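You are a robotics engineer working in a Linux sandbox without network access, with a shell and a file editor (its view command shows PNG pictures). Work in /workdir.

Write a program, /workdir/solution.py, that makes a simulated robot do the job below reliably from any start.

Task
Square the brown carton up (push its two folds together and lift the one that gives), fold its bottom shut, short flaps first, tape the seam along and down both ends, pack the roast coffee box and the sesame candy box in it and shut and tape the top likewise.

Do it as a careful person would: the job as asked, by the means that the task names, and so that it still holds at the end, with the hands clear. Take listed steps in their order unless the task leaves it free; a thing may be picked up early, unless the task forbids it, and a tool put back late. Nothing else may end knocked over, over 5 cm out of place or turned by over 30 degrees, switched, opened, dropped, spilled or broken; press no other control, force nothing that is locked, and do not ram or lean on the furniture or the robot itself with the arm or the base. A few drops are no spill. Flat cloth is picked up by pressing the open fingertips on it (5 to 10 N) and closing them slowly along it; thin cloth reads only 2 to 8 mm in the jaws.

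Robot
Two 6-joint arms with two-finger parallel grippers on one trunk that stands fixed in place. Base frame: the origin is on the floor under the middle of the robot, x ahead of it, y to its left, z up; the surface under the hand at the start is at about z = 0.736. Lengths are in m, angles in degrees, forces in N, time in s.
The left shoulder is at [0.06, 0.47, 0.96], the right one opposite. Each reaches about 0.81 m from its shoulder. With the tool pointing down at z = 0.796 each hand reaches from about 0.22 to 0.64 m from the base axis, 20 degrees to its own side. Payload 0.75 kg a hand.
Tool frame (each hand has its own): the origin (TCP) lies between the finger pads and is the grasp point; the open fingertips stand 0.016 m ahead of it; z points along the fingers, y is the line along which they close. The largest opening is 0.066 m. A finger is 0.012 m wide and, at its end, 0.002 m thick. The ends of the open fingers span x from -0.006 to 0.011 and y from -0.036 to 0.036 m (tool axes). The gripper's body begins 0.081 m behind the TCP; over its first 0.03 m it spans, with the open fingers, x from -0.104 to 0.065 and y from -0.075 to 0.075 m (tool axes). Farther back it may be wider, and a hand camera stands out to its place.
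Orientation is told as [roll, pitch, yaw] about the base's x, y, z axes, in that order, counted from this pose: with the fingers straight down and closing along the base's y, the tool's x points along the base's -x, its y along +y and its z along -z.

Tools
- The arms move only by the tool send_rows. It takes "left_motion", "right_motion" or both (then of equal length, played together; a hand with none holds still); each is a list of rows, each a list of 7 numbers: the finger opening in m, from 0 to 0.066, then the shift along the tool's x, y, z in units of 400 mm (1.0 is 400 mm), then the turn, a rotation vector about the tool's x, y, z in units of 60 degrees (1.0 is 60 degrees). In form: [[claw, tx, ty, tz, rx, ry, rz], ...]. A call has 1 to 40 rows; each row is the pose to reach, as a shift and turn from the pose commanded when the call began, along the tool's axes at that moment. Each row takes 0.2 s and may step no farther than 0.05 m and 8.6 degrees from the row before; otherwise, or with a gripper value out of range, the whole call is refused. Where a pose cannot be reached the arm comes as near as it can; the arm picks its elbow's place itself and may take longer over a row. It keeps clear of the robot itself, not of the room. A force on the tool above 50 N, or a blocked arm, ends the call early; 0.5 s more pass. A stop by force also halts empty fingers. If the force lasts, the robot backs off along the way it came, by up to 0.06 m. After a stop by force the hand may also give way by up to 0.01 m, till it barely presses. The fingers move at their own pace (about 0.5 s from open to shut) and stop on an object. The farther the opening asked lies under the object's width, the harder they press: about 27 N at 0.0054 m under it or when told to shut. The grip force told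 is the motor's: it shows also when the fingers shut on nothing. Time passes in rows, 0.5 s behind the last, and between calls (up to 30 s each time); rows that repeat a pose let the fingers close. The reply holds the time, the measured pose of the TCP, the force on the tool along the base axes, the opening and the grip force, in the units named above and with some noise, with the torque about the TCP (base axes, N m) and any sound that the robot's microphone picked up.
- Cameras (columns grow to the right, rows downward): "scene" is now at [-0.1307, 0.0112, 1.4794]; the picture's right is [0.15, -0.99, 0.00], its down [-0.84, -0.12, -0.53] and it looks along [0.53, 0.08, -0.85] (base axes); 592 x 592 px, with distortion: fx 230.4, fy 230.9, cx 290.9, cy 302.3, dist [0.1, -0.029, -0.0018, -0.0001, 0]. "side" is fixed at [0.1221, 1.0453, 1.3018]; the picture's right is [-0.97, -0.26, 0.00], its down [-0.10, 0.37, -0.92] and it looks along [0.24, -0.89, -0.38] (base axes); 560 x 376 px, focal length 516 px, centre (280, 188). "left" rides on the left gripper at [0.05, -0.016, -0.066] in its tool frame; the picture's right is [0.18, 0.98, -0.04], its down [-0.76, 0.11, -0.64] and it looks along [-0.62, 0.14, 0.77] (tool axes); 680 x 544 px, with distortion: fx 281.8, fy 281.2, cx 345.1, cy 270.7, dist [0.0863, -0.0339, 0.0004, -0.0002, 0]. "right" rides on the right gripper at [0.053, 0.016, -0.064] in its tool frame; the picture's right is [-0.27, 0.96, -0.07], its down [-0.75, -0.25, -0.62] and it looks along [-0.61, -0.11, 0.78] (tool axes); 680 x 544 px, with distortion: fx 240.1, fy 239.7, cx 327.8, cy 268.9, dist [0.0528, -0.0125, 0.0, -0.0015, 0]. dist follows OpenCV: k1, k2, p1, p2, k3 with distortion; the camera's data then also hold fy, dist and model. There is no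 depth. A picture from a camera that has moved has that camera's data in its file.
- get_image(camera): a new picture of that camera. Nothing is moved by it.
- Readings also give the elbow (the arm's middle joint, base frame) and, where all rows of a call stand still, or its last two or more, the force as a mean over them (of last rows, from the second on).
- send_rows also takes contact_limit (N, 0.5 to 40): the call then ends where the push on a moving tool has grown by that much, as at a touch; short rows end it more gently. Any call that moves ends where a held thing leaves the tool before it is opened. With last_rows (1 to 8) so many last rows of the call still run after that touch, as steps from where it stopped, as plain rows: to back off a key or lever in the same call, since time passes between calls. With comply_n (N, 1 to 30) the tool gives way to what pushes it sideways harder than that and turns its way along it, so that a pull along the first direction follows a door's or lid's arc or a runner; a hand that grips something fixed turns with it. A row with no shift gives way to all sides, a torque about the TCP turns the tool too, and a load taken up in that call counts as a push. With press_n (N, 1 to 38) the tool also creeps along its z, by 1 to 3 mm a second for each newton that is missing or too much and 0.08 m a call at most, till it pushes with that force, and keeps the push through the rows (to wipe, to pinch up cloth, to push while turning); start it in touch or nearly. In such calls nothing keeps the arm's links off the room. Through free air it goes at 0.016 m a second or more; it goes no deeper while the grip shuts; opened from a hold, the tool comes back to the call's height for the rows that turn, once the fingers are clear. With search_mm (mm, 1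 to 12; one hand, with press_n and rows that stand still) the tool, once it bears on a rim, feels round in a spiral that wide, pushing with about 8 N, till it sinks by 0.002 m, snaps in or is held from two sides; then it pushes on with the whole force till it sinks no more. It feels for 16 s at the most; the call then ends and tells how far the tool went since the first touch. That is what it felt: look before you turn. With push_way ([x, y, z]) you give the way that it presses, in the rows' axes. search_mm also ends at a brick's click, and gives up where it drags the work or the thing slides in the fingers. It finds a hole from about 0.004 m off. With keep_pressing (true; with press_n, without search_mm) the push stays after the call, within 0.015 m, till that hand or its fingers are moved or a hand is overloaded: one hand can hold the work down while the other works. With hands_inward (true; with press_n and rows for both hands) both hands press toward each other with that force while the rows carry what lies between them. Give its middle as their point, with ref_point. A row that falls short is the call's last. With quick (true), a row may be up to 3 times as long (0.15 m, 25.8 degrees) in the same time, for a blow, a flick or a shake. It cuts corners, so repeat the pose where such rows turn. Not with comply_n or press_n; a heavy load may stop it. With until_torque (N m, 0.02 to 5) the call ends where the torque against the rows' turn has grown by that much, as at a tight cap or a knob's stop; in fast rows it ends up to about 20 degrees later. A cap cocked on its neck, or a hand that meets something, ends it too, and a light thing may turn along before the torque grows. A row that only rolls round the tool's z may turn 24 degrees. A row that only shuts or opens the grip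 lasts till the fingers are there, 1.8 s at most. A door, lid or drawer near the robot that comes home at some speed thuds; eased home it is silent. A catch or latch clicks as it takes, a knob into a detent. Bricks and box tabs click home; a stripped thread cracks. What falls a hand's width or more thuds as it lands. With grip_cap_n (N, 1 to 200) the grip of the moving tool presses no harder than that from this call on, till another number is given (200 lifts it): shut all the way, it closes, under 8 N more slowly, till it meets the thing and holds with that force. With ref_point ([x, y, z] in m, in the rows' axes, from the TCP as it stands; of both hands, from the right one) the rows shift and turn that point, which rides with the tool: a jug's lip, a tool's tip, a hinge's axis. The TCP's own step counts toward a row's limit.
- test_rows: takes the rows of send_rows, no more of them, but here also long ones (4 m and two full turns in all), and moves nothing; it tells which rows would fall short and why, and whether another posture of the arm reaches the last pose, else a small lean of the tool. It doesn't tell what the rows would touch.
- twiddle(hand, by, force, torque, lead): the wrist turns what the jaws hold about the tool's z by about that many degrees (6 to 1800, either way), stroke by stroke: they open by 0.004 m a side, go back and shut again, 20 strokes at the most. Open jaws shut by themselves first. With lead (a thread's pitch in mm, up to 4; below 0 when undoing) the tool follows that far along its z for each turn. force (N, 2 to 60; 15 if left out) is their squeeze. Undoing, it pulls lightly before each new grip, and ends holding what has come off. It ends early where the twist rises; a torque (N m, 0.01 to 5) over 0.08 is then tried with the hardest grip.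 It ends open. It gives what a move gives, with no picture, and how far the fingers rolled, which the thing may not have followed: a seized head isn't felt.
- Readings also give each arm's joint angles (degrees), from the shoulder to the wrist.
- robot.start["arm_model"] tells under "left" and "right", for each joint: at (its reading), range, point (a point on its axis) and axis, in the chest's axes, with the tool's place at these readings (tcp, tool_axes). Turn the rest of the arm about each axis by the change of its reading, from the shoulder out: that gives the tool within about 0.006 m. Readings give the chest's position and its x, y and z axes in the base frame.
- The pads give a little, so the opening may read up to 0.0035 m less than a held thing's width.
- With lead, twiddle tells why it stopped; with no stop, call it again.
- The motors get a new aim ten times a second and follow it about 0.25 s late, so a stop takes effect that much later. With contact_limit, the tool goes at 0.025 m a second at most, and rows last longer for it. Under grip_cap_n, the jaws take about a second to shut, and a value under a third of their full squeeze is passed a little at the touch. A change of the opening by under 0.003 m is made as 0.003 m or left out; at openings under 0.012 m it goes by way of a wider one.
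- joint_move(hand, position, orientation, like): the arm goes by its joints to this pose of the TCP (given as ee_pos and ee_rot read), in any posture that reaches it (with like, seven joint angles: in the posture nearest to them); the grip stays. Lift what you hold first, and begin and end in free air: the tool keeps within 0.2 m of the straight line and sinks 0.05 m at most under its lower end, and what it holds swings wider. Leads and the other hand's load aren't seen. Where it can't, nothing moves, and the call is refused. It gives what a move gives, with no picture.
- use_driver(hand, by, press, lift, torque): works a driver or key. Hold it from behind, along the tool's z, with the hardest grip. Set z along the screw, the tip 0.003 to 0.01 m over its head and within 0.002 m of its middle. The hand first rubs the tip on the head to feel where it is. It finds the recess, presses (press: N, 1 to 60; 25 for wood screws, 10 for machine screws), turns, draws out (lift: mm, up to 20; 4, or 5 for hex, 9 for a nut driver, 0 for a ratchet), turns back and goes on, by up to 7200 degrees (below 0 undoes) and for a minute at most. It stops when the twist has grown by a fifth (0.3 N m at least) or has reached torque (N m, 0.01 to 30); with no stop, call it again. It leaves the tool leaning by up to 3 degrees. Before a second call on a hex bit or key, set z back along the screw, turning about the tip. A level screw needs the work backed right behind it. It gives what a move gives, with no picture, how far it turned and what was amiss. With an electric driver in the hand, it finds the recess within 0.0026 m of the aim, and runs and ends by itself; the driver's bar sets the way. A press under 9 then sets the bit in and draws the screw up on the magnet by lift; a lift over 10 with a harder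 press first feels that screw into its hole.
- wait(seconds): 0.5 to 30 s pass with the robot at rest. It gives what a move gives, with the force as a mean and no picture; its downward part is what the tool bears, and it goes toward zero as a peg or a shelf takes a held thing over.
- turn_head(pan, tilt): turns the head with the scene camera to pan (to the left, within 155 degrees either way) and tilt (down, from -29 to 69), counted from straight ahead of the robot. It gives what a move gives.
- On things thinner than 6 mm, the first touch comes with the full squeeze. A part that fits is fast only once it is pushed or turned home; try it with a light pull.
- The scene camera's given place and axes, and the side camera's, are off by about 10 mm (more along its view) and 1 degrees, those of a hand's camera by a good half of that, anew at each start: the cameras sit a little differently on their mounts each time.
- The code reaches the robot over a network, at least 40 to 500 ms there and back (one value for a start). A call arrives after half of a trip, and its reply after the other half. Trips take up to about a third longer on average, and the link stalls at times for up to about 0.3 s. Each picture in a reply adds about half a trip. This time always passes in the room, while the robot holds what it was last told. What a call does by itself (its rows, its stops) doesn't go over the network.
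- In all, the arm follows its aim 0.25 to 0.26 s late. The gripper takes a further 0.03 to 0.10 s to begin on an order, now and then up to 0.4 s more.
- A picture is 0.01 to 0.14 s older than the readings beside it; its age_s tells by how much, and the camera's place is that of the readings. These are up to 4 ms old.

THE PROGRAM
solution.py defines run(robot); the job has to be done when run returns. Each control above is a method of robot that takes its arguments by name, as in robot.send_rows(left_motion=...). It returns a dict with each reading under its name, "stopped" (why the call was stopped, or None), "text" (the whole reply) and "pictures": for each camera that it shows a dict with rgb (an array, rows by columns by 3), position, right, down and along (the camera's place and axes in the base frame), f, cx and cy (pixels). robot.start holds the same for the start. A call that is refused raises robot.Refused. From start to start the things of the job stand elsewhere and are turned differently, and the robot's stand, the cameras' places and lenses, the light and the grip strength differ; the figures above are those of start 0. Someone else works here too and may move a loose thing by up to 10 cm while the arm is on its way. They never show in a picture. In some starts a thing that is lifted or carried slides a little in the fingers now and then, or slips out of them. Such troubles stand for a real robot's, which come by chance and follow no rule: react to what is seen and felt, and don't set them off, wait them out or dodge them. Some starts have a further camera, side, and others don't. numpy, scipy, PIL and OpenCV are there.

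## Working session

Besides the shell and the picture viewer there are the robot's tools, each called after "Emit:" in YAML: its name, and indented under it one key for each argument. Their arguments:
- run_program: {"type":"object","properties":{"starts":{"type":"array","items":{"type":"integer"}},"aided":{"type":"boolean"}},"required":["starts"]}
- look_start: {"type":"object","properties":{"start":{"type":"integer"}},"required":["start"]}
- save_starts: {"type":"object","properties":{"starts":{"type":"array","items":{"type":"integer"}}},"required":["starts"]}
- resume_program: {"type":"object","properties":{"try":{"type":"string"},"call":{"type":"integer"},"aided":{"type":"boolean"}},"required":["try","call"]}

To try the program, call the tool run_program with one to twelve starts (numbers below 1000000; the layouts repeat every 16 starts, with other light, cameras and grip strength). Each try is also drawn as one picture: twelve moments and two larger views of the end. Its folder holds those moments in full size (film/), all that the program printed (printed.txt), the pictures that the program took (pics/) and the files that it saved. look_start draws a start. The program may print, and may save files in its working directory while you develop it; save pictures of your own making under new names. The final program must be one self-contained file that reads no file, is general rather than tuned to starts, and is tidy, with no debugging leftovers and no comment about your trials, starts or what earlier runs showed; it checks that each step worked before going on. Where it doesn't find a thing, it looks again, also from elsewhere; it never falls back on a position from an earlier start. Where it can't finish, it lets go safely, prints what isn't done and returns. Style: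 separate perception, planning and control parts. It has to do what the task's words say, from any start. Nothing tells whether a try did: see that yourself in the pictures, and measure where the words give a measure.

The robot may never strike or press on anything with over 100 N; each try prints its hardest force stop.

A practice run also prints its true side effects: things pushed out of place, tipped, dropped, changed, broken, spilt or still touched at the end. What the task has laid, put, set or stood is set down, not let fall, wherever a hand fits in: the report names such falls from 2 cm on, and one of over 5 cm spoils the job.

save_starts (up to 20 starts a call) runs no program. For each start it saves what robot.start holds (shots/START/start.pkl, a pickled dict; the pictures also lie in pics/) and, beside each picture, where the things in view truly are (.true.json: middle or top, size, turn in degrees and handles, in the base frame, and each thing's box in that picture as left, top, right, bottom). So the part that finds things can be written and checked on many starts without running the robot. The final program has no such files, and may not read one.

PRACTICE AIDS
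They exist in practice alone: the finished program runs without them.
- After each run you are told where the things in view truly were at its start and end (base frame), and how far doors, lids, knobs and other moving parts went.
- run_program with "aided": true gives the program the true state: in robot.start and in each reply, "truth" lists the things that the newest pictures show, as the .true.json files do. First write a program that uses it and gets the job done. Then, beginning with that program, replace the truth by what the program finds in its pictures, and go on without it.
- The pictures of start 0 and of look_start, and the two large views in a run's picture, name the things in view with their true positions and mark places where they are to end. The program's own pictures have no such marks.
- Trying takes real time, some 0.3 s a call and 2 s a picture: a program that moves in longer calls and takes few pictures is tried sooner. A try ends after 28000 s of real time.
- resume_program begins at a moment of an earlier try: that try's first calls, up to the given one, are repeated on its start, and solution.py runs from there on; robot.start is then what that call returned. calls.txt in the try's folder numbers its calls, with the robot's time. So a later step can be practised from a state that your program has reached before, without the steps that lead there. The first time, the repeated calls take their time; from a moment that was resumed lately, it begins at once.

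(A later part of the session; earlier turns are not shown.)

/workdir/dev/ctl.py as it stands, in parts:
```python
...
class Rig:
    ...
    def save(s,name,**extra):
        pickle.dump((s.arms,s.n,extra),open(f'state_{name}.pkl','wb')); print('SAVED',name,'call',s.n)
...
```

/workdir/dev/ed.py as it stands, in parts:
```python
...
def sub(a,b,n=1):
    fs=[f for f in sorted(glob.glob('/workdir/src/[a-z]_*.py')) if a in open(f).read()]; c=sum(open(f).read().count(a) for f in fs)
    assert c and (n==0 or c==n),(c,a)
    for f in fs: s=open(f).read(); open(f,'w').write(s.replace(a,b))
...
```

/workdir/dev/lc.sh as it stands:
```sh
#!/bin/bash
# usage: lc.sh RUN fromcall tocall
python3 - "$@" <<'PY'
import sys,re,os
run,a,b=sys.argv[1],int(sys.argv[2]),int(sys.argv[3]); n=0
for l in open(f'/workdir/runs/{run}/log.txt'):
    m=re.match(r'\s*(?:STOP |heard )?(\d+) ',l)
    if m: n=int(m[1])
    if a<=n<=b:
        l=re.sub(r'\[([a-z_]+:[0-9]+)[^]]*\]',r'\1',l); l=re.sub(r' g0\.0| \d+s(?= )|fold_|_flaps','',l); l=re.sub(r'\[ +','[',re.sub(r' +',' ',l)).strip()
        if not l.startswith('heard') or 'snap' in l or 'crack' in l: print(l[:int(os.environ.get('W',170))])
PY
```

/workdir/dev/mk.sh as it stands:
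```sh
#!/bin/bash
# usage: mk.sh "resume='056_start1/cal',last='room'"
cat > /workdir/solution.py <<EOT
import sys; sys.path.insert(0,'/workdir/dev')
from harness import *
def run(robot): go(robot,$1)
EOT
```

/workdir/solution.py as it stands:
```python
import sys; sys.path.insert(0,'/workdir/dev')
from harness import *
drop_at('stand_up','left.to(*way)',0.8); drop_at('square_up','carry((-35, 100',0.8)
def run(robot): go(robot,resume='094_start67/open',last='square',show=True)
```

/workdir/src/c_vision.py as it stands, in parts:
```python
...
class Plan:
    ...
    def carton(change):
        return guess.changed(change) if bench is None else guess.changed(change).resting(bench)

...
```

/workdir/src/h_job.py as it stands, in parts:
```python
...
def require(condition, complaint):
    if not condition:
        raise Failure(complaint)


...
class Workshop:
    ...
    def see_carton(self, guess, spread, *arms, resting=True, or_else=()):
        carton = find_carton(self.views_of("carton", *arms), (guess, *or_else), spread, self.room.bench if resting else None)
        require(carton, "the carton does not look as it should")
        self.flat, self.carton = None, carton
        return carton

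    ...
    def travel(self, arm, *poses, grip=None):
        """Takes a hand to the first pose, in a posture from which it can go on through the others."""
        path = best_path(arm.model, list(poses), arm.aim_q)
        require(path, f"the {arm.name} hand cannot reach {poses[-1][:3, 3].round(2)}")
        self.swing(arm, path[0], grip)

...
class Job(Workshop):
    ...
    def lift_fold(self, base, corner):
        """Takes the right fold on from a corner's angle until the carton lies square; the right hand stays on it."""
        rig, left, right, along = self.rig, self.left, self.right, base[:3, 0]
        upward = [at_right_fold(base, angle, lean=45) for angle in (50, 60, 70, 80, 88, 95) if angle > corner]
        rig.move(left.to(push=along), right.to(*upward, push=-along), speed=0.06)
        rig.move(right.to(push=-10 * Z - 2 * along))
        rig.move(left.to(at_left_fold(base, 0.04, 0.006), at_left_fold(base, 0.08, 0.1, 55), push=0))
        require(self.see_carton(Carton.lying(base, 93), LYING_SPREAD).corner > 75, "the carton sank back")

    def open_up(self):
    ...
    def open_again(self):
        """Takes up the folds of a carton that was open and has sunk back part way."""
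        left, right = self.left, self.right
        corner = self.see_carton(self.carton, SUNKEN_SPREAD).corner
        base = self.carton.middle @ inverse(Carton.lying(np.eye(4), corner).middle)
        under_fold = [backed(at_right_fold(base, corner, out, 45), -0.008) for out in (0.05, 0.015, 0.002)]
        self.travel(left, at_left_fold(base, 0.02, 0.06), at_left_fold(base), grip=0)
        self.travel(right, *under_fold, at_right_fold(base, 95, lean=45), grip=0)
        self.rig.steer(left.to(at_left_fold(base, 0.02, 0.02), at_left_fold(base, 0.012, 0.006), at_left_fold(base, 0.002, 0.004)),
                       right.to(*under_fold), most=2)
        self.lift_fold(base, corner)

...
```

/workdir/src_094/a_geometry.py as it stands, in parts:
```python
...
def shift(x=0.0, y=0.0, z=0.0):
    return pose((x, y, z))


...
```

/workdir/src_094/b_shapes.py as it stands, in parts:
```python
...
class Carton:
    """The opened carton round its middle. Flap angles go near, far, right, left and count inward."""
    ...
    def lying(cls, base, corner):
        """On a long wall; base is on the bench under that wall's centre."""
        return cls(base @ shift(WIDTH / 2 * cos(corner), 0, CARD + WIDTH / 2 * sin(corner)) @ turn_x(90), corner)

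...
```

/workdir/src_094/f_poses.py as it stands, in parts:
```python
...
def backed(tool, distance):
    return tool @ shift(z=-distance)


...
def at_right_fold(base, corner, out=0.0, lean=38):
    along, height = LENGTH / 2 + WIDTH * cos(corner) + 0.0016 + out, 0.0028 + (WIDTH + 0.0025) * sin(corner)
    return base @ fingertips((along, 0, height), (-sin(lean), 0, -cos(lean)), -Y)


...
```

```bash
cd /workdir && cat src/g_control.py
```

```text
# ----------------------------------------------------------------------------
# Control: the soft joints are led ahead by what their load and friction take
# ----------------------------------------------------------------------------

@dataclass
class Move:
    arm: "Arm"
    poses: list
    grip: float
    push: np.ndarray


@dataclass
class Cargo:
    """What a hand carries, in its tool frame: its bulk, its upper side, its weight, and where it presses."""

    spheres: np.ndarray
    top: tuple = (0, 0, 0)
    weight: float = 0.0
    middle: tuple = (0, 0, 0)
    nose: tuple = (0, 0, 0)


class Arm:
    """What an arm reads, where it is meant to be, and what it has been told so as to get there."""

    GIVE = np.array([0.9, 0.3, 0.3, 1.1, 0.5, 4.0])
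    SAG = np.array([0.75, 0.165, 0.2, 0.8, 0.35, 2.5])
    FRICTION = np.array([0.25, 0.06, 0.28, 0.15, 0.1, 0.37])
    LOAD_FRICTION = np.array([0.1, 0.107, 0.11, 0.15, 0.05, 0.0])
    NOTHING = Cargo(np.zeros((0, 4)))
    EMPTY_GAP = 0.0012

    def __init__(self, name, start):
        self.name = name
        self.told = self.model = Kinematics(name, start)
        self.cargo = self.NOTHING
        self.read(start)
        self.grip = min(self.gap, OPEN)
        self.stay()

    def read(self, reply):
        self.q = np.delete(reply[self.name + "_joint angles"], 2)
        self.gap = reply[self.name + "_finger_gap"]

    def stopped(self):
        """After a stop the robot orders about what holds the arm where it is; later rows count from there."""
        order = self.q - self.SAG * self.told.weight_torques(self.q)
        self.sent, self.adrift = self.told.tool(order), True
        return order

    def stay(self):
        self.aim_q, self.order_q = self.q, self.stopped()
        self.push, self.bias, self.way = np.zeros(3), np.zeros(6), np.zeros(6)

    @property
    def pose(self):
        return self.model.tool(self.q)

    @property
    def aim(self):
        return self.model.tool(self.aim_q)

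    @property
    def lag(self):
        return (self.aim - self.pose)[:3, 3]

    @property
    def holds(self):
        return self.grip == 0 and self.gap > self.EMPTY_GAP

    def spheres(self, q):
        links = self.model.links(q)
        carried = np.c_[apply(links[4], self.cargo.spheres[:, :3]), self.cargo.spheres[:, 3]]
        return np.r_[arm_spheres(links, self.grip), carried]

    def to(self, *poses, grip=None, push=None):
        """A move through these poses; the opening and the force to push with stay unless given."""
        return Move(self, list(poses) or [self.aim], self.grip if grip is None else grip,
                    self.push if push is None else push * np.ones(3))

    def lead(self, q, push):
        """Sets the joint angles to order so that the arm comes to rest at q, pushing."""
        jacobian = self.told.jacobian(q)
        self.way = np.clip(self.way + (q - self.aim_q + self.SAG * ((push - self.push) @ jacobian[:3])) / 0.15, -1, 1)
        axes, weight = self.told.tool(q)[:3, :3], -self.cargo.weight * Z
        wrench = np.r_[weight - push, np.cross(axes @ self.cargo.middle, weight) - np.cross(axes @ self.cargo.nose, push)]
        load = self.told.weight_torques(q) + wrench @ jacobian
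        self.aim_q, self.push = q, push
        self.order_q = q - self.SAG * load + (self.FRICTION + self.LOAD_FRICTION * abs(load)) * self.way + self.bias

    def force_of(self, bias):
        return np.linalg.lstsq(self.told.jacobian(self.q)[:3].T, bias / self.GIVE, rcond=None)[0]

    def insist(self, most):
        """Leads further by what the joints fell short, up to so many newtons."""
        bias = self.bias + 0.8 * (self.aim_q - self.q)
        self.bias = bias * min(1, most / (norm(self.force_of(bias)) + 1e-9))

    def ease(self, keep_force=False):
        self.push = self.push + keep_force * self.force_of(self.bias)
        self.bias = np.zeros(6)


class Rig:
    """Both arms and the cameras."""

    MOST_ROWS = 40

    def __init__(self, robot):
        self.robot = robot
        self.left, self.right = self.arms = [Arm(name, robot.start) for name in HANDS]
        self.heard = ""

    def other(self, arm):
        return self.right if arm is self.left else self.left

    def call(self, name, **arguments):
        reply = getattr(self.robot, name)(**arguments)
        self.heard += " " + str(reply.get("heard") or "")
        if "left_ee_pos" in reply:
            for arm in self.arms:
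                arm.read(reply)
        return reply

    def halt(self, reason, moving):
        """After a stop the arms that moved stay where they are, and the other one takes up its hold again."""
        for arm in self.arms:
            if arm in moving or arm.name + " hand" in reason:
                arm.stay()
        if self.send(self.resumed({})):
            for arm in self.arms:
                arm.stay()
        raise Stopped(reason)

    def listen(self):
        """What has been heard since the last time of asking."""
        heard, self.heard = self.heard, ""
        return heard

    def picture(self, camera):
        return self.call("get_image", camera=camera)["pictures"][camera]

    def wait(self, seconds):
        self.call("wait", seconds=seconds)

    def anchor(self, arm):
        """Gives the arm its order anew as an absolute one, so that later rows count from a known pose."""
        tool = arm.told.tool(arm.order_q)
        with suppress(self.robot.Refused):
            reply = self.call("joint_move", hand=arm.name, position=tool[:3, 3].tolist(),
                              orientation=told_angles(tool).tolist(), like=np.insert(arm.order_q, 2, 0).tolist())
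            arm.sent, arm.adrift = tool, False
            if reply["stopped"]:
                self.halt(reply["stopped"], [arm])

    def send(self, orders, **options):
        """Sends each arm its list of (pose, opening), and tells why the robot stopped, if it did."""
        motions = {}
        for arm, rows in orders.items():
            steps = [(inverse(arm.sent) @ tool, grip) for tool, grip in rows]
            motions[arm.name + "_motion"] = [
                np.r_[grip, step[:3, 3] / 0.4, rotation_between(np.eye(4), step) / 60].tolist() for step, grip in steps]
        try:
            reply = self.call("send_rows", **motions, **options)
        except self.robot.Refused as refusal:
            for arm in orders:
                arm.aim_q = arm.order_q = arm.q
            raise Stopped(str(refusal)) from refusal
        for arm, rows in orders.items():
            arm.sent, arm.grip = rows[-1]
        if "out of reach" in reply["text"] and not reply["stopped"]:
            for arm in orders:
                arm.stay()
            raise FellShort("a pose was out of reach")
        return reply["stopped"]

    def perform(self, orders, **options):
        """Sends lists of any length. A stop because open or empty fingers came off something is passed over."""
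        while any(orders.values()):
            holding = [arm for arm, rows in orders.items() if arm.holds and rows[-1][1] == 0]
            stop = self.send({arm: rows[:self.MOST_ROWS] for arm, rows in orders.items()}, **options)
            parted = re.search(r"row (\d+).*held thing left", stop or "")
            if not stop:
                orders = {arm: rows[self.MOST_ROWS:] for arm, rows in orders.items()}
            elif parted and all(self.other(arm).name + " hand" in stop for arm in holding):
                orders, options = self.resumed({arm: rows[int(parted[1]) - 1:] for arm, rows in orders.items()}), {}
            else:
                self.halt(stop, orders)

    def resumed(self, orders):
        """What is left of stopped orders, with a lead-in from where both hands have come to rest."""
        orders = {arm: orders.get(arm) or [(arm.sent, arm.grip)] for arm in self.arms}
        for arm in self.arms:
            arm.stopped()
        count = max(steps_between(arm.sent, rows[0][0], 0.03, 6) for arm, rows in orders.items())
        return {arm: [(blend(arm.sent, rows[0][0], step / count), rows[0][1]) for step in range(1, count)]
                + padded(rows, max(map(len, orders.values()))) for arm, rows in orders.items()}

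    def play(self, tracks, **options):
        """Leads each arm through its list of (joint angles, opening, push), all of one length."""
        orders = {arm: [] for arm in tracks}
        for points in zip(*tracks.values()):
            starts = [arm.order_q for arm in tracks]
            for arm, (q, _, push) in zip(tracks, points):
                arm.lead(q, push)
            count = max(rows_between(arm.told, start, arm.order_q) for arm, start in zip(tracks, starts))
            for arm, start, (_, grip, _) in zip(tracks, starts, points):
                orders[arm] += [(arm.told.tool(q), grip) for q in np.linspace(start, arm.order_q, count + 1)[1:]]
        self.perform(orders, **options)

    def move(self, *moves, speed=0.1, turn=25, hold=0, **options):
        """Takes the hands together along straight lines; hold adds rows at the end, for the fingers."""
        legs = max(len(move.poses) for move in moves)
        ways = [padded([move.arm.aim] + move.poses, legs + 1) for move in moves]
        counts = [max(steps_between(way[leg], way[leg + 1], speed * ROW_TIME, turn * ROW_TIME) for way in ways)
                  for leg in range(legs)]
        ramp = max(1, *(int(norm(move.push - move.arm.push) / 3) for move in moves))
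        tracks = {}
        for move, way in zip(moves, ways):
            arm = move.arm
            path = follow(arm.model, arm.aim_q, way, counts)
            if path is None:
                raise Failure(f"the {arm.name} hand cannot reach {way[-1][:3, 3].round(2)}")
            tracks[arm] = [(q, move.grip, arm.push + (move.push - arm.push) * min(1, row / ramp))
                           for row, q in enumerate(padded(path, max(len(path), ramp) + hold), 1)]
        self.play(tracks, **options)

    def steer(self, *moves, most=8, again=0, speed=0.05):
        """Like move, but makes up after each pose for what the hands were pushed aside."""
        legs = max(len(move.poses) for move in moves) + again
        for leg in range(legs):
            self.move(*(replace(move, poses=[padded(move.poses, legs)[leg]]) for move in moves), speed=speed)
            for move in moves:
                move.arm.insist(most)

    def reach_down(self, arm, tool):
        """Takes open fingers round a thing, feeling whether they come down on it."""
        for short in (0.012, 0):
            self.move(arm.to(backed(tool, short)), speed=0.05, contact_limit=35)
            if norm(arm.lag) > 0.009:
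                raise Stopped("the fingers came down on something")

    def hoist(self, arm, height):
        """Lifts a load; an arm that is stretched too far to bear it draws it nearer first."""
        homeward = shift(*0.03 * unit((arm.model.shoulder - arm.aim[:3, 3]) * (1, 1, 0)))
        self.move(arm.to(raised(arm.aim, 0.025)), speed=0.05)
        for _ in range(4):
            if arm.lag[2] > 0.009:
                self.move(arm.to(homeward @ arm.aim), speed=0.05)
        self.move(arm.to(raised(arm.aim, height - 0.025)), speed=0.05)

    def swing(self, arm, path, grip=None):
        """Takes one arm through a list of joint angles, with a pause at each so that it cuts no corner."""
        self.play({arm: [(q, arm.grip if grip is None else grip, np.zeros(3)) for q in np.repeat(path, 2, axis=0)]})
        if arm.adrift:
            self.anchor(arm)


class Sight:
    """Takes pictures and turns them into views, with the cameras where the calibration puts them."""

    def __init__(self, rig):
        self.rig, self.scene_camera = rig, None
        self.whites = {name: [] for name in ("scene", *HANDS)}

    def shot(self, arm=None):
        name = arm.name if arm else "scene"
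        picture = self.rig.picture(name)
        camera, q = told_camera(picture), None
        if arm:
            q = arm.told.nearest(camera @ inverse(arm.told.mount), arm.q)
            q = arm.q if q is None else q
            camera = arm.model.camera(q)
        elif self.scene_camera is not None:
            camera = self.scene_camera
        whites = self.whites[name]
        view = View(picture, camera, np.median(whites, axis=0) if len(whites) > 2 else None)
        whites.append(view.white)
        view.hide(np.vstack([arm_spheres(each.model.links(each.q), each.gap) for each in self.rig.arms]))
        return name, q, view

    def look(self, *arms):
        """Views from the head and from these hands."""
        self.rig.wait(0.5)
        return [self.shot(arm)[2] for arm in (None, *arms)]
```

```bash
cd /workdir && grep -n "def at_left_fold" -A 30 src/f_poses.py; grep -n "def lying" -B3 -A 14 src/b_shapes.py; cat dev/mkd.sh
```

```text
45:def at_left_fold(base, out=0.0, height=0.003, lean=44):
46-    return base @ fingertips((-LENGTH / 2 - 0.0016 - out, 0, height), (sin(lean), 0, -cos(lean)), -Y)
47-
48-
49-def at_right_fold(base, corner, out=0.0, lean=38):
50-    along, height = LENGTH / 2 + WIDTH * cos(corner) + 0.0016 + out, 0.0028 + (WIDTH + 0.0025) * sin(corner)
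51-    return base @ fingertips((along, 0, height), (-sin(lean), 0, -cos(lean)), -Y)
52-
53-
54-def pinching(carton, end, lean, along=0.01, height=0.103):
55-    """The hold on an upright short flap: end is -1 for the near one, and the hand leans toward the left wall."""
56-    return carton.end_wall(end) @ frame((0, along, height), (0, -sin(lean), -cos(lean)), x=-Y)
57-
58-
59-def leaning(rim, point, far, left, x=-Y):
60-    """Fingertips at a point over the carton, the hand leaning so far toward its far end and its left side."""
61-    return rim @ fingertips(point, (-sin(far) / cos(far), -sin(left) / cos(left), -1), x)
62-
63-
64-def on_flap(angle, radius, off):
65-    """How far inward and upward of its hinge a point off a flap's outer face lies."""
66-    return radius * sin(angle) - off * cos(angle), radius * cos(angle) + off * sin(angle)
67-
68-
69-def on_near_flap(rim, angle, radius, gap=0.064):
70-    """The left hand's far fingertip on the near flap; its other one ends up outside the wall."""
71-    inward, up = on_flap(angle, radius, 0.003)
72-    return leaning(rim, (inward - 0.112, 0.018, up - CARD), -26, 8) @ shift(y=gap / 2 + 0.001)
73-
74-
75-def on_far_flap(rim, angle, radius):
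53-    lower: float = 0.0
54-
55-    @classmethod
56:    def lying(cls, base, corner):
57-        """On a long wall; base is on the bench under that wall's centre."""
58-        return cls(base @ shift(WIDTH / 2 * cos(corner), 0, CARD + WIDTH / 2 * sin(corner)) @ turn_x(90), corner)
59-
60-    @property
61-    def rim(self):
62-        return self.middle @ shift(z=LONG_HINGE)
63-
64-    def end_wall(self, end):
65-        return self.middle @ shift(end * LENGTH / 2) @ turn_z(self.corner - 90) @ shift(end * CARD / 2)
66-
67-    def shape(self):
68-        across = WIDTH / 2 * np.array([cos(self.corner), sin(self.corner), 0])
69-        walls = ((-LENGTH / 2 * X, self.corner - 90, WIDTH / 2, SHORT_HINGE), (LENGTH / 2 * X, self.corner + 90, WIDTH / 2, SHORT_HINGE),
70-                 (-across, 90, LENGTH / 2, LONG_HINGE), (across, -90, LENGTH / 2, LONG_HINGE))
#!/bin/bash
cat > /workdir/solution.py <<EOT
import sys; sys.path.insert(0,'/workdir/dev')
from harness import *
$2
def run(robot): go(robot,$1)
EOT
```

```bash
cd /workdir && W=600 dev/lc.sh 098_start67 180 180; W=150 dev/lc.sh 098_start67 150 167; python3 - <<'E'
from PIL import Image
a=Image.open('runs/098_start67/v170_carton.png');b=Image.open('runs/098_start67/v180_carton.png');print(a.size,b.size)
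c=Image.open('runs/098_start67/film/03_276s.png');d=Image.open('runs/098_start67/film/04_281s.png');print(c.size)
W=Image.new('RGB',(1300,1000));W.paste(a.resize((500,int(500*a.size[1]/a.size[0]))),(0,0));W.paste(b.resize((500,int(500*b.size[1]/b.size[0]))),(650,0))
W.paste(c.resize((640,int(640*c.size[1]/c.size[0]))),(0,510));W.paste(d.resize((640,int(640*c.size[1]/c.size[0]))),(650,510));W.save('/tmp/m.png')
E
sed -n 165,185p runs/098_start67/calls.txt | cut -c1-100
```

```text
180 see_carton lift_fold:344 [0.464 0.093 0.807] h-116.8 tilt90 c89 [0 0 0 0] err [8 -40 -61][30 2 -86][24 -10 -12][46 32 -36] | bbf=-1 btf=0 bw=104 fbf=1 ftf=1 lbf=-1 ltf=0 lw=76 rbf=-0 rtf=-0 rw=76 sup [0.18, 0.63, 0.61] 1.0s
151 swing:127 l [285 187 859] lag[1 0 -1] F[-2 0 2] g45.2
152 stand_up:394 l [297 183 850] lag[0 1 0] F[-1 3 2] g45.2
153 stand_up:394 l [328 176 826] lag[0 1 -1] F[-2 2 3] g45.2
154 pinch:414 l [329 176 824] lag[-1 1 1] F[-1 3 2] g2.3
155 stand_up:396 r [395 -69 897] lag[-1 0 -3] F[1 0 -2]
156 stand_up:398 r [368 -195 994] lag[2 -2 0] F[4 2 0]
157 swing:127 r [372 -547 1122] lag[0 0 -3] F[0 0 -3]
DROPPED 159
159 stand_up:400 l [312 138 927] lag[0 0 0] F[0 0 -3] g65.5
159 Trying again, because dropped for a test
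160 clear_hand:837 l [312 138 927] lag[0 0 0] F[0 0 -3] g65.5
161 clear_hand:848 l [277 141 993] lag[-3 0 -7] F[0 0 -4] g65.5
162 clear_hand:837 r [371 -549 1125] lag[1 1 -3] F[1 1 -2]
163 clear_hand:848 r [357 -546 1192] lag[0 1 -1] F[-3 2 -5]
164 swing:127 l [359 562 1120] lag[2 -4 -2] F[0 -1 -2] g65.5
166 swing:127 r [373 -546 1118] lag[0 -1 2] F[4 -2 3]
(520, 460) (520, 460)
(640, 400)
165 253.1 s joint_move
166 254.2 s send_rows
167 255.3 s wait
168 255.4 s get_image
169 258.5 s wait
170 258.6 s get_image
171 262.4 s send_rows
172 268.2 s send_rows
173 269.6 s send_rows
174 271.0 s send_rows
175 272.0 s send_rows
176 276.0 s send_rows
177 277.2 s send_rows
178 279.4 s send_rows
179 280.5 s wait
180 280.6 s get_image
181 289.2 s send_rows
182 290.0 s send_rows
183 291.2 s send_rows
184 292.4 s send_rows
185 293.2 s send_rows
```

View /tmp/m.png

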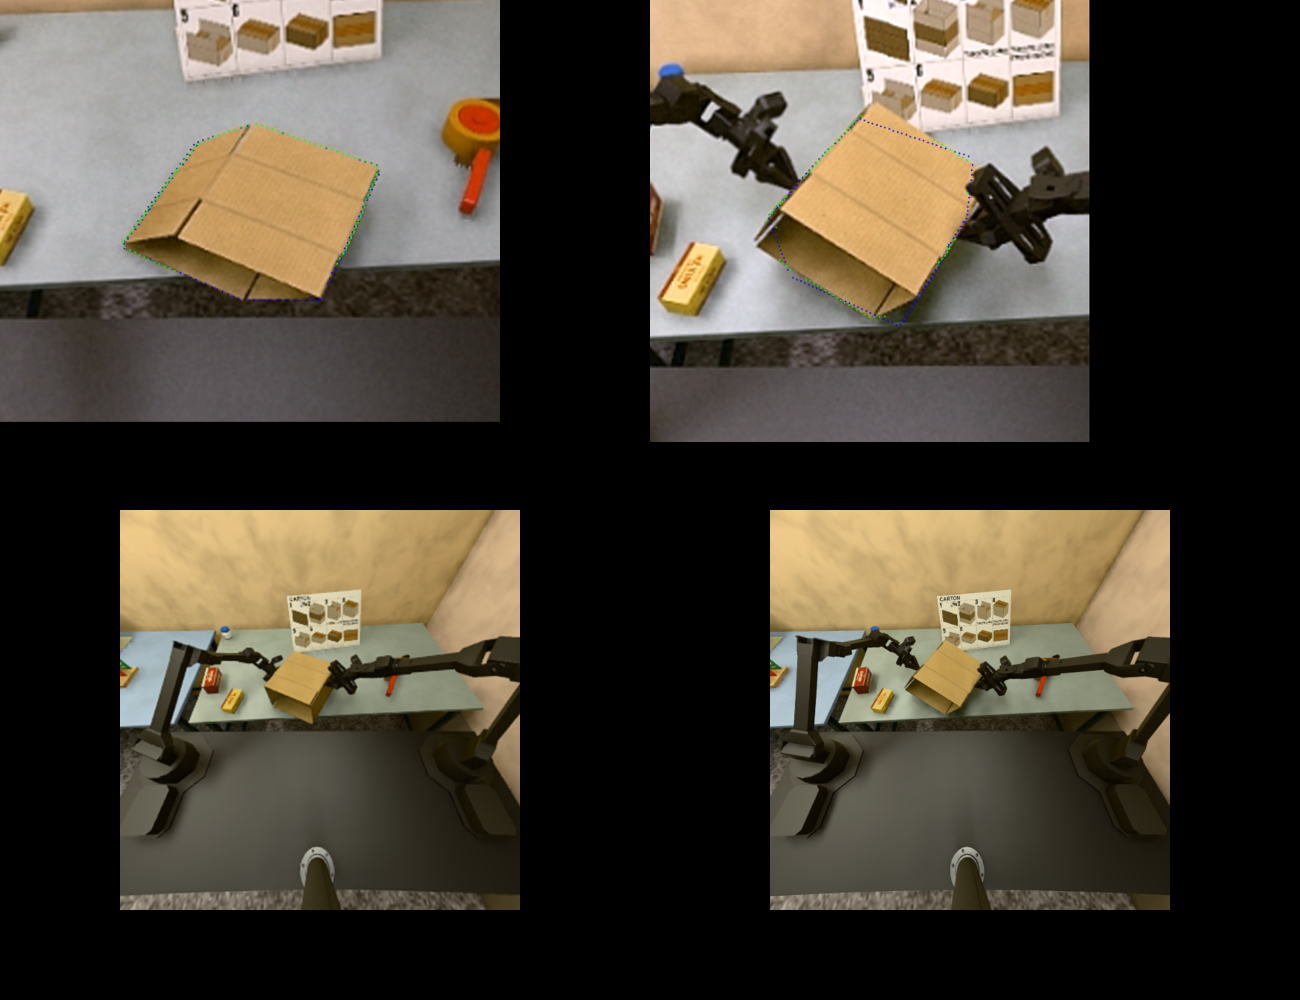

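```bash
cd /workdir/dev && cat ed.py && python3 - <<'E'
from ed import *
sub('''        upward = [at_right_fold(base, angle, lean=45) for angle in (50, 60, 70, 80, 88, 95) if angle > corner]
''','''        angles = [angle for angle in (50, 60, 70, 80, 88, 95) if angle > corner]
        upward = [backed(at_right_fold(base, angle, lean=45), -right.grip / 2) for angle in angles]
''')
sub('''        require(self.see_carton(Carton.lying(base, 93), LYING_SPREAD).corner > 75, "the carton sank back")
''','''        carton = self.see_carton(Carton.lying(base, 93), LYING_SPREAD, or_else=[Carton.lying(base @ shift(-0.1), 45)])
        require(carton.corner > 75, "the carton sank back")
''')
sub('''        under_fold = [backed(at_right_fold(base, corner, out, 45), -0.008) for out in (0.05, 0.015, 0.002)]
''','''        round_fold = [backed(at_right_fold(base, corner, lean=45), short) for short in (0.05, 0.015, -0.012)]
''')
sub('''self.travel(right, *under_fold, at_right_fold(base, 95, lean=45), grip=0)''','''self.travel(right, *round_fold, at_right_fold(base, 95, lean=45), grip=0.024)''')
sub('''right.to(*under_fold), most=2)''','''right.to(*round_fold), most=2)''')
E
cd .. && dev/mkd.sh "resume='094_start67/open',last='square',show=True" "drop_at('stand_up','left.to(*way)',0.35)"
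```

```text
import glob
def sub(a,b,n=1):
    fs=[f for f in sorted(glob.glob('/workdir/src/[a-z]_*.py')) if a in open(f).read()]; c=sum(open(f).read().count(a) for f in fs)
    assert c and (n==0 or c==n),(c,a)
    for f in fs: s=open(f).read(); open(f,'w').write(s.replace(a,b))
def func(name,text):
    """replace a whole def/class by name"""
    import re
    hits=[]
    for f in sorted(glob.glob('/workdir/src/[a-z]_*.py')):
        L=open(f).read().split('\n')
        hits+=[(f,i) for i,l in enumerate(L) if re.match(r'\s*(def|class) '+name+r'\b',l) and len(l)-len(l.lstrip())<=4]
    assert len(hits)==1,(name,hits)
    f,i=hits[0]; L=open(f).read().split('\n'); ind=len(L[i])-len(L[i].lstrip()); j=i+1
    while j<len(L) and (not L[j].strip() or len(L[j])-len(L[j].lstrip())>ind): j+=1
    if text:
        while not L[j-1].strip(): j-=1
    open(f,'w').write('\n'.join(L[:i]+(text.strip('\n').split('\n') if text else [])+L[j:]))
```

Emit:
resume_program:
  try: "094_start67"
  call: 150
  aided: true

```text
start 67: the program ran to its end; ended at 362 s after 68 calls; force stops 0; side effects: none; picture: runs/100_start67/film.png
truly, at the start (base frame, m): brown carton middle [0.497, 0.006, 0.736], turned -99.0 degrees; roast coffee box middle [0.394, 0.18, 0.766], turned 160.0 degrees; brown carton inside top [0.453, 0.013, 0.813], turned -99.0 degrees; sesame candy box middle [0.571, 0.158, 0.755], turned 174.0 degrees; brown carton back bottom flap middle [0.386, -0.128, 0.745], turned to 0.0 degrees (shut 90.0, open 0.0); brown carton back wall middle [0.473, -0.142, 0.745], turned to 178.0 degrees (shut 90.0, open 0.0); brown carton front bottom flap middle [0.41, 0.02, 0.736], turned to 0.0 degrees (shut 90.0, open 0.0); brown carton left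 bottom flap middle [0.419, 0.054, 0.742], turned to 0.0 degrees (shut 90.0, open 0.0); brown carton left wall middle [0.503, 0.041, 0.742], turned to 2.0 degrees (shut 90.0, open 0.0); brown carton back top flap middle [0.561, -0.156, 0.745], turned to 0.0 degrees (shut 90.0, open 0.0); brown carton front top flap middle [0.585, -0.008, 0.736], turned to 0.0 degrees (shut 90.0, open 0.0); brown carton left top flap middle [0.587, 0.027, 0.742], turned to 0.0 degrees (shut 90.0, open 0.0)
truly, at the end (base frame, m): brown carton middle [0.357, -0.096, 0.861], turned -25.0 degrees; roast coffee box middle [0.499, 0.532, 0.766], turned -171.0 degrees; brown carton inside top [0.389, -0.027, 0.905], turned -25.0 degrees; sesame candy box middle [0.375, 0.4, 0.755], turned 168.0 degrees; brown carton right bottom flap middle [0.491, -0.074, 0.946], turned to 0.3 degrees (shut 90.0, open 0.0); brown carton left bottom flap middle [0.288, 0.021, 0.946], turned to 0.0 degrees (shut 90.0, open 0.0); brown carton front bottom flap middle [0.357, -0.096, 0.95], turned to -0.3 degrees (shut 90.0, open 0.0); brown carton back bottom flap middle [0.423, 0.043, 0.95], turned to -0.7 degrees (shut 90.0, open 0.0); brown carton right wall middle [0.491, -0.074, 0.861], turned to 89.4 degrees (shut 90.0, open 0.0); brown carton left wall middle [0.288, 0.021, 0.861], turned to 89.4 degrees (shut 90.0, open 0.0); brown carton back wall middle [0.423, 0.042, 0.861], turned to 90.6 degrees (shut 90.0, open 0.0); brown carton right top flap middle [0.491, -0.074, 0.776], turned to -0.1 degrees (shut 90.0, open 0.0); brown carton left top flap middle [0.288, 0.021, 0.776], turned to 0.0 degrees (shut 90.0, open 0.0); brown carton front top flap middle [0.357, -0.095, 0.772], turned to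 1.4 degrees (shut 90.0, open 0.0); brown carton back top flap middle [0.422, 0.042, 0.772], turned to 1.3 degrees (shut 90.0, open 0.0); red tape gun middle [0.549, -0.414, 0.763], turned -26.0 degrees
truly, parts that move: brown carton back bottom flap turns from 90 (shut) to 0 (open) degrees: 0 at the start, -0.7 to 0 on the way, -0.7 at the end; brown carton back wall turns from 90 (shut) to 0 (open) degrees: 178 at the start, 45 to 178 on the way, 90.6 at the end; brown carton front bottom flap turns from 90 (shut) to 0 (open) degrees: 0 at the start, -0.3 to 1.2 on the way, -0.3 at the end; brown carton left bottom flap turns from 90 (shut) to 0 (open) degrees: 0 at the start, -5 to 1.7 on the way, 0 at the end; brown carton left wall turns from 90 (shut) to 0 (open) degrees: 2 at the start, 2 to 135 on the way, 89.4 at the end; brown carton back top flap turns from 90 (shut) to 0 (open) degrees: 0 at the start, -0.3 to 1.3 on the way, 1.3 at the end; brown carton front top flap turns from 90 (shut) to 0 (open) degrees: 0 at the start, 0 to 1.5 on the way, 1.4 at the end; brown carton left top flap turns from 90 (shut) to 0 (open) degrees: 0 at the start, 0 to 0 on the way, 0 at the end
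resumed dq [np.float64(0.0), np.float64(0.0)]
DROPPED 159
159 Trying again, because dropped for a test
168 see_carton [stand_up:381] [0.394 0.006 0.781] h-117.7 tilt90 c40 [1 0 3 0] err [3 0 0] |  sup [0.04, 0.41, 0.41, 1.0] 2.1s
170 see_carton [open_again:367<stand_up:383] [0.394 0.007 0.781] h-117.7 tilt90 c40 [1 0 3 0] err [2 0 0] |  sup [1.0] 0.2s
180 see_carton [lift_fold:345<open_again:374<stand_up:383] [0.428 0.07  0.807] h-118.3 tilt90 c91 [0 0 0 0] err [ 2 -2  0][ 1 -3  0][ 1 -3  0][ 0 -3  0] | bbf=-1 btf=0 bw=89 fbf=1 ftf=1 lbf=-1 ltf=0 lw=91 rbf=-0 rtf=-0 rw=91 sup [0.96, 0.5, 0.3, 0.75] 1.4s
STOP 186 stand_up:398 stopped in row 3 (right hand): the held thing left the tool; the commanded pose is now the measured one
193 see_carton [stand_up:404] [ 0.389 -0.022  0.875] h-40.1 tilt5 c59 [0 0 0 0] err [-1 -1 -4][-2 -2 -5][ 0 -2  3][ 0 -1  5] | bbf=-1 btf=0 bw=120 fbf=1 ftf=1 lbf=-5 ltf=0 lw=60 rbf=-0 rtf=-0 rw=60 sup [0.86] 0.2s
199 see_carton [stand_up:411] [ 0.403 -0.021  0.856] h-31.9 tilt0 c56 [-1  1  0  2] err [ 3 -2  0][ 2 -3  0][ 2 -1  0][4 0 0] | bbf=-1 btf=-0 bw=124 fbf=1 ftf=1 lbf=-1 ltf=0 lw=56 rbf=-0 rtf=-0 rw=56 sup [0.92] 0.2s
207 see_carton [take_flaps:425<square_up:443] [ 0.403 -0.021  0.856] h-32.4 tilt0 c56 [-1  1  1  1] err [ 3 -2  0][ 2 -2  0][ 3 -1  0][ 2 -1  0] | bbf=-1 btf=-0 bw=124 fbf=1 ftf=1 lbf=-1 ltf=0 lw=56 rbf=-0 rtf=-0 rw=56 sup [0.88] 0.6s
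217 see_carton [square_up:450] [ 0.398 -0.023  0.856] h-24.3 tilt0 c88 [ 0  3 -1  2] err [ 1 -2  0][ 3 -1  0][ 2 -3  0][ 3 -2  0] | bbf=-1 btf=1 bw=91 fbf=-0 ftf=1 lbf=0 ltf=0 lw=89 rbf=0 rtf=-0 rw=89 sup [0.96] 0.2s
reached square 218 362.0
```

```bash
cd /workdir && cat dev/dryall.sh && timeout 560 bash dev/dryall.sh 2>&1 | tail -40
```

```text
cd /workdir/dev; (python3 dry2.py 0 1 2 3 4 5 6 7 > /tmp/a.txt 2>&1 &  python3 dry2.py 8 9 10 11 12 13 14 15 >/tmp/b.txt 2>&1; wait); cat /tmp/a.txt /tmp/b.txt | grep -v -E "^ +slide|ok [0-9]+c [0-9]+r [0-9]+s $" | cut -c1-260
Traceback (most recent call last):
  File "/workdir/dev/dry2.py", line 54, in <module>
    for k in sys.argv[1:]: J,rows=dry(int(k))
                                  ~~~^^^^^^^^
  File "/workdir/dev/dry2.py", line 48, in dry
    try: f()
         ~^^
  File "/workdir/dev/lib.py", line 31, in <lambda>
    def dev_steps(J): return [(n,(lambda s=s:J.attempt(*s))) for n,s in zip('cal places room1 room open stand square fold tape turn splay coffee candy fold2 tape2 park'.split(),J.steps().values())]
                                             ~~~~~~~~~^^^^
  File "/workdir/src/h_job.py", line 867, in attempt
    return step(*arguments)
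  File "/workdir/src/h_job.py", line 362, in open_up
    self.lift_fold(base, 40)
    ~~~~~~~~~~~~~~^^^^^^^^^^
  File "/workdir/src/h_job.py", line 345, in lift_fold
    carton = self.see_carton(Carton.lying(base, 93), LYING_SPREAD, or_else=[Carton.lying(base @ shift(-0.1), 45)])
TypeError: dry.<locals>.see_carton() got an unexpected keyword argument 'or_else'
Traceback (most recent call last):
  File "/workdir/dev/dry2.py", line 54, in <module>
    for k in sys.argv[1:]: J,rows=dry(int(k))
                                  ~~~^^^^^^^^
  File "/workdir/dev/dry2.py", line 48, in dry
    try: f()
         ~^^
  File "/workdir/dev/lib.py", line 31, in <lambda>
    def dev_steps(J): return [(n,(lambda s=s:J.attempt(*s))) for n,s in zip('cal places room1 room open stand square fold tape turn splay coffee candy fold2 tape2 park'.split(),J.steps().values())]
                                             ~~~~~~~~~^^^^
  File "/workdir/src/h_job.py", line 867, in attempt
    return step(*arguments)
  File "/workdir/src/h_job.py", line 362, in open_up
    self.lift_fold(base, 40)
    ~~~~~~~~~~~~~~^^^^^^^^^^
  File "/workdir/src/h_job.py", line 345, in lift_fold
    carton = self.see_carton(Carton.lying(base, 93), LYING_SPREAD, or_else=[Carton.lying(base @ shift(-0.1), 45)])
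TypeError: dry.<locals>.see_carton() got an unexpected keyword argument 'or_else'
```

```bash
cd /workdir && cat dev/dry2.py | cut -c1-220
```

```text
"""kinematic dry run with ideal perception"""
from lib import *
import lib,traceback
PL=[0]; _sp=lib.sliding_plan
def _sp2(*a): PL[0]=_sp(*a); return PL[0]
lib.sliding_plan=_sp2; _pp=lib.pushing_plan
def _pp2(*a): PL[0]=_pp(*a); return PL[0]
lib.pushing_plan=_pp2
class Bot:
    class Refused(Exception): pass
def dry(k,place=None,quiet=False,gun=None,first='make room',last=None):
    t=truth(k); Bot.start=s=start(k); J=Job(Bot); R=J.rig; zt=t['roast coffee box']['foot_top_z'][0]; st=dict(rows=0,calls=0,step='',w={})
    def warn(kind,val):
        f=[f for f in traceback.extract_stack() if 'h_job' in f.filename]; key=(st['step'],kind,[x for x in f if x.name not in('swing','travel','park')][-1].lineno); st['w'][key]=min(val,st['w'].get(key,9))
    def send(orders,**o):
        st['calls']+=1; st['rows']+=max(map(len,orders.values()))
        for rows in zip(*orders.values()):
            for a,(T,g) in zip(orders,rows):
                if norm((T-a.sent)[:3,3])>.05 or norm(rotation_between(T,a.sent))>8.6: warn('step',0)
                a.sent=T; a.grip=g; q=a.told.nearest(T,a.__dict__.get('cq',a.q))
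                if q is None or a.told.margin(q)<0: warn('reach'+a.name[0],0); continue
                a.cq=q; S=arm_spheres(a.told.links(q),g)[:-7]; d=(cuboid_distances(S[:,:3],[Room.DECK])-S[:,3]).min()
                if d<0: warn('deck'+a.name[0],d)
                d=elbow_room(a.told,q)
                if d<0.005: warn('self'+a.name[0],d)
        for a in orders: a.q=a.aim_q; a.gap=a.grip or (J.boxes[st['box']].size[1] if o.get('grip_cap_n') and not J.held_box else a.gap if J.held_box else .022 if 'gun' in st['step'] or 'gun' in ''.join(f.name for f in tr
        A,B=(a.spheres(a.q) for a in R.arms); d=(norm(A[:,None,:3]-B[:,:3])-A[:,3:]-B[:,3]).min()
        if d<-.012: warn('arms',d)
        if J.room:
          for a in orders:
            S=a.spheres(a.q); d=(cuboid_distances(S[8:30,:3],J.things('carton')+[Room.DECK-9])-S[8:30,3]).min()
            if d<-.002 and st['step'][:3] not in('tap','pla','par'): warn('thing'+a.name[0],d)
    R.send=send; R.anchor=lambda a:None; R.wait=lambda s:None
    def see_box(n,*a): st['box']=n; return J.boxes[n]
    def see_carton(g,sp,*a,resting=True): J.flat=None; J.carton=g.resting(zt) if resting else g; return J.carton
    J.see_flat=lambda *a:J.flat; J.see_box=see_box; J.see_gun=lambda *a:J.gun; J.see_carton=see_carton; J.see_held_gun=lambda:None; J.check_seal=lambda:None; R.listen=lambda:'rip snap'
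    drag=J.slide_flat
    def dr(g,o):
        t0=time.time(); drag(g,o); e=list(PL[0].values())[0][0]; J.flat=e[-1]@inverse(e[0])@J.flat; print('   slide',[s for _,s in PL[0].values()],round(heading(J.flat)),f'{time.time()-t0:.1f}s')
    J.slide_flat=dr
    p=s['pictures']['scene']; v=View(p,told_camera(p)); v.hide(np.vstack([a.spheres(a.q) for a in R.arms])); J.flat=find_flat_carton([v],zt); J.survey(v,zt)
    if gun is not None: J.gun=placed((*gun[:2],zt,gun[2]))
    J.survey=J.map_room=lambda *a:None; J.sight.look=lambda *a:[v,v]; lib.TRIES=1; lib.find_packed=lambda *a:-0.065; lib.print=lambda *a:None; R.play({a:[(PARKED,OPEN,np.zeros(3))] for a in R.arms})

    t0=time.time(); res='ok'; rows={}
    for n,f in dev_steps(J)[1:]:
        st['step']=n; r0=st['rows']
        try: f()
        except Failure as e: res=f'FAIL {n} {e} {[f.lineno for f in traceback.extract_tb(e.__traceback__) if "h_job" in f.filename]}'; break
        rows[n]=st['rows']-r0
        if n==last: break
    print(k,J.places.sealing[0,3],J.places.opening[1,3],res,f"{st['calls']}c {st['rows']}r {time.time()-t0:.0f}s",' '.join(f'{a}:{b}@{c}={v*1e3:.0f}' for (a,b,c),v in st['w'].items()),flush=True); return J,rows
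if __name__=='__main__':
    for k in sys.argv[1:]: J,rows=dry(int(k))
```

```bash
cd /workdir && sed -i 's/def see_carton(g,sp,\*a,resting=True)/def see_carton(g,sp,*a,resting=True,or_else=())/' dev/dry2.py && timeout 560 bash dev/dryall.sh 2>&1 | tail -40; dev/mk.sh "resume='094_start67/splay',last='candy',watch=['pack'],show=False"
```

```text
15 0.385 0.04 ok 413c 2295r 7s room:deckl@219=-3
```

Emit:
resume_program:
  try: "094_start67"
  call: 389
  aided: true

```text
start 67: the program ran to its end; ended at 726 s after 104 calls; force stops 0; side effects: none; picture: runs/101_start67/film.png
truly, at the start (base frame, m): brown carton middle [0.497, 0.006, 0.736], turned -99.0 degrees; roast coffee box middle [0.394, 0.18, 0.766], turned 160.0 degrees; brown carton inside top [0.453, 0.013, 0.813], turned -99.0 degrees; sesame candy box middle [0.571, 0.158, 0.755], turned 174.0 degrees; brown carton back bottom flap middle [0.386, -0.128, 0.745], turned to 0.0 degrees (shut 90.0, open 0.0); brown carton back wall middle [0.473, -0.142, 0.745], turned to 178.0 degrees (shut 90.0, open 0.0); brown carton front bottom flap middle [0.41, 0.02, 0.736], turned to 0.0 degrees (shut 90.0, open 0.0); brown carton left bottom flap middle [0.419, 0.054, 0.742], turned to 0.0 degrees (shut 90.0, open 0.0); brown carton left wall middle [0.503, 0.041, 0.742], turned to 2.0 degrees (shut 90.0, open 0.0); brown carton back top flap middle [0.561, -0.156, 0.745], turned to 0.0 degrees (shut 90.0, open 0.0); brown carton front top flap middle [0.585, -0.008, 0.736], turned to 0.0 degrees (shut 90.0, open 0.0); brown carton left top flap middle [0.587, 0.027, 0.742], turned to 0.0 degrees (shut 90.0, open 0.0)
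truly, at the end (base frame, m): brown carton middle [0.366, -0.026, 0.787], turned 156.0 degrees; roast coffee box middle [0.339, 0.078, 0.773], turned 69.0 degrees; brown carton inside top [0.398, 0.044, 0.742], turned 156.0 degrees; sesame candy box middle [0.413, 0.041, 0.761], turned 66.0 degrees; brown carton front top flap middle [0.354, -0.051, 0.863], turned to -47.7 degrees (shut 90.0, open 0.0); brown carton back top flap middle [0.427, 0.125, 0.875], turned to -12.6 degrees (shut 90.0, open 0.0); brown carton left top flap middle [0.497, 0.0, 0.872], turned to 0.0 degrees (shut 90.0, open 0.0); brown carton right top flap middle [0.292, 0.091, 0.872], turned to -0.1 degrees (shut 90.0, open 0.0); brown carton back wall middle [0.423, 0.117, 0.787], turned to 92.6 degrees (shut 90.0, open 0.0); brown carton left wall middle [0.497, 0.0, 0.787], turned to 87.4 degrees (shut 90.0, open 0.0); brown carton front bottom flap middle [0.382, 0.009, 0.736], turned to 90.1 degrees (shut 90.0, open 0.0); brown carton right wall middle [0.293, 0.092, 0.787], turned to 87.4 degrees (shut 90.0, open 0.0); brown carton back bottom flap middle [0.407, 0.082, 0.736], turned to 90.1 degrees (shut 90.0, open 0.0); brown carton left bottom flap middle [0.461, 0.014, 0.74], turned to 89.8 degrees (shut 90.0, open 0.0); brown carton right bottom flap middle [0.328, 0.077, 0.74], turned to 89.8 degrees (shut 90.0, open 0.0); red tape gun middle [0.552, -0.416, 0.763], turned -26.0 degrees
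truly, parts that move: brown carton back bottom flap turns from 90 (shut) to 0 (open) degrees: 0 at the start, -24.9 to 90.6 on the way, 90.1 at the end; brown carton back wall turns from 90 (shut) to 0 (open) degrees: 178 at the start, 45 to 178 on the way, 92.6 at the end; brown carton front bottom flap turns from 90 (shut) to 0 (open) degrees: 0 at the start, -82.9 to 90.3 on the way, 90.1 at the end; brown carton left bottom flap turns from 90 (shut) to 0 (open) degrees: 0 at the start, -5.1 to 104.4 on the way, 89.8 at the end; brown carton left wall turns from 90 (shut) to 0 (open) degrees: 2 at the start, 2 to 135 on the way, 87.4 at the end; brown carton back top flap turns from 90 (shut) to 0 (open) degrees: 0 at the start, -26.3 to 3.6 on the way, -12.6 at the end; brown carton front top flap turns from 90 (shut) to 0 (open) degrees: 0 at the start, -83.2 to 2.2 on the way, -47.7 at the end; brown carton left top flap turns from 90 (shut) to 0 (open) degrees: 0 at the start, 0 to 0 on the way, 0 at the end
resumed dq [np.float64(0.0), np.float64(0.0)]
reached candy 493 726.1
```

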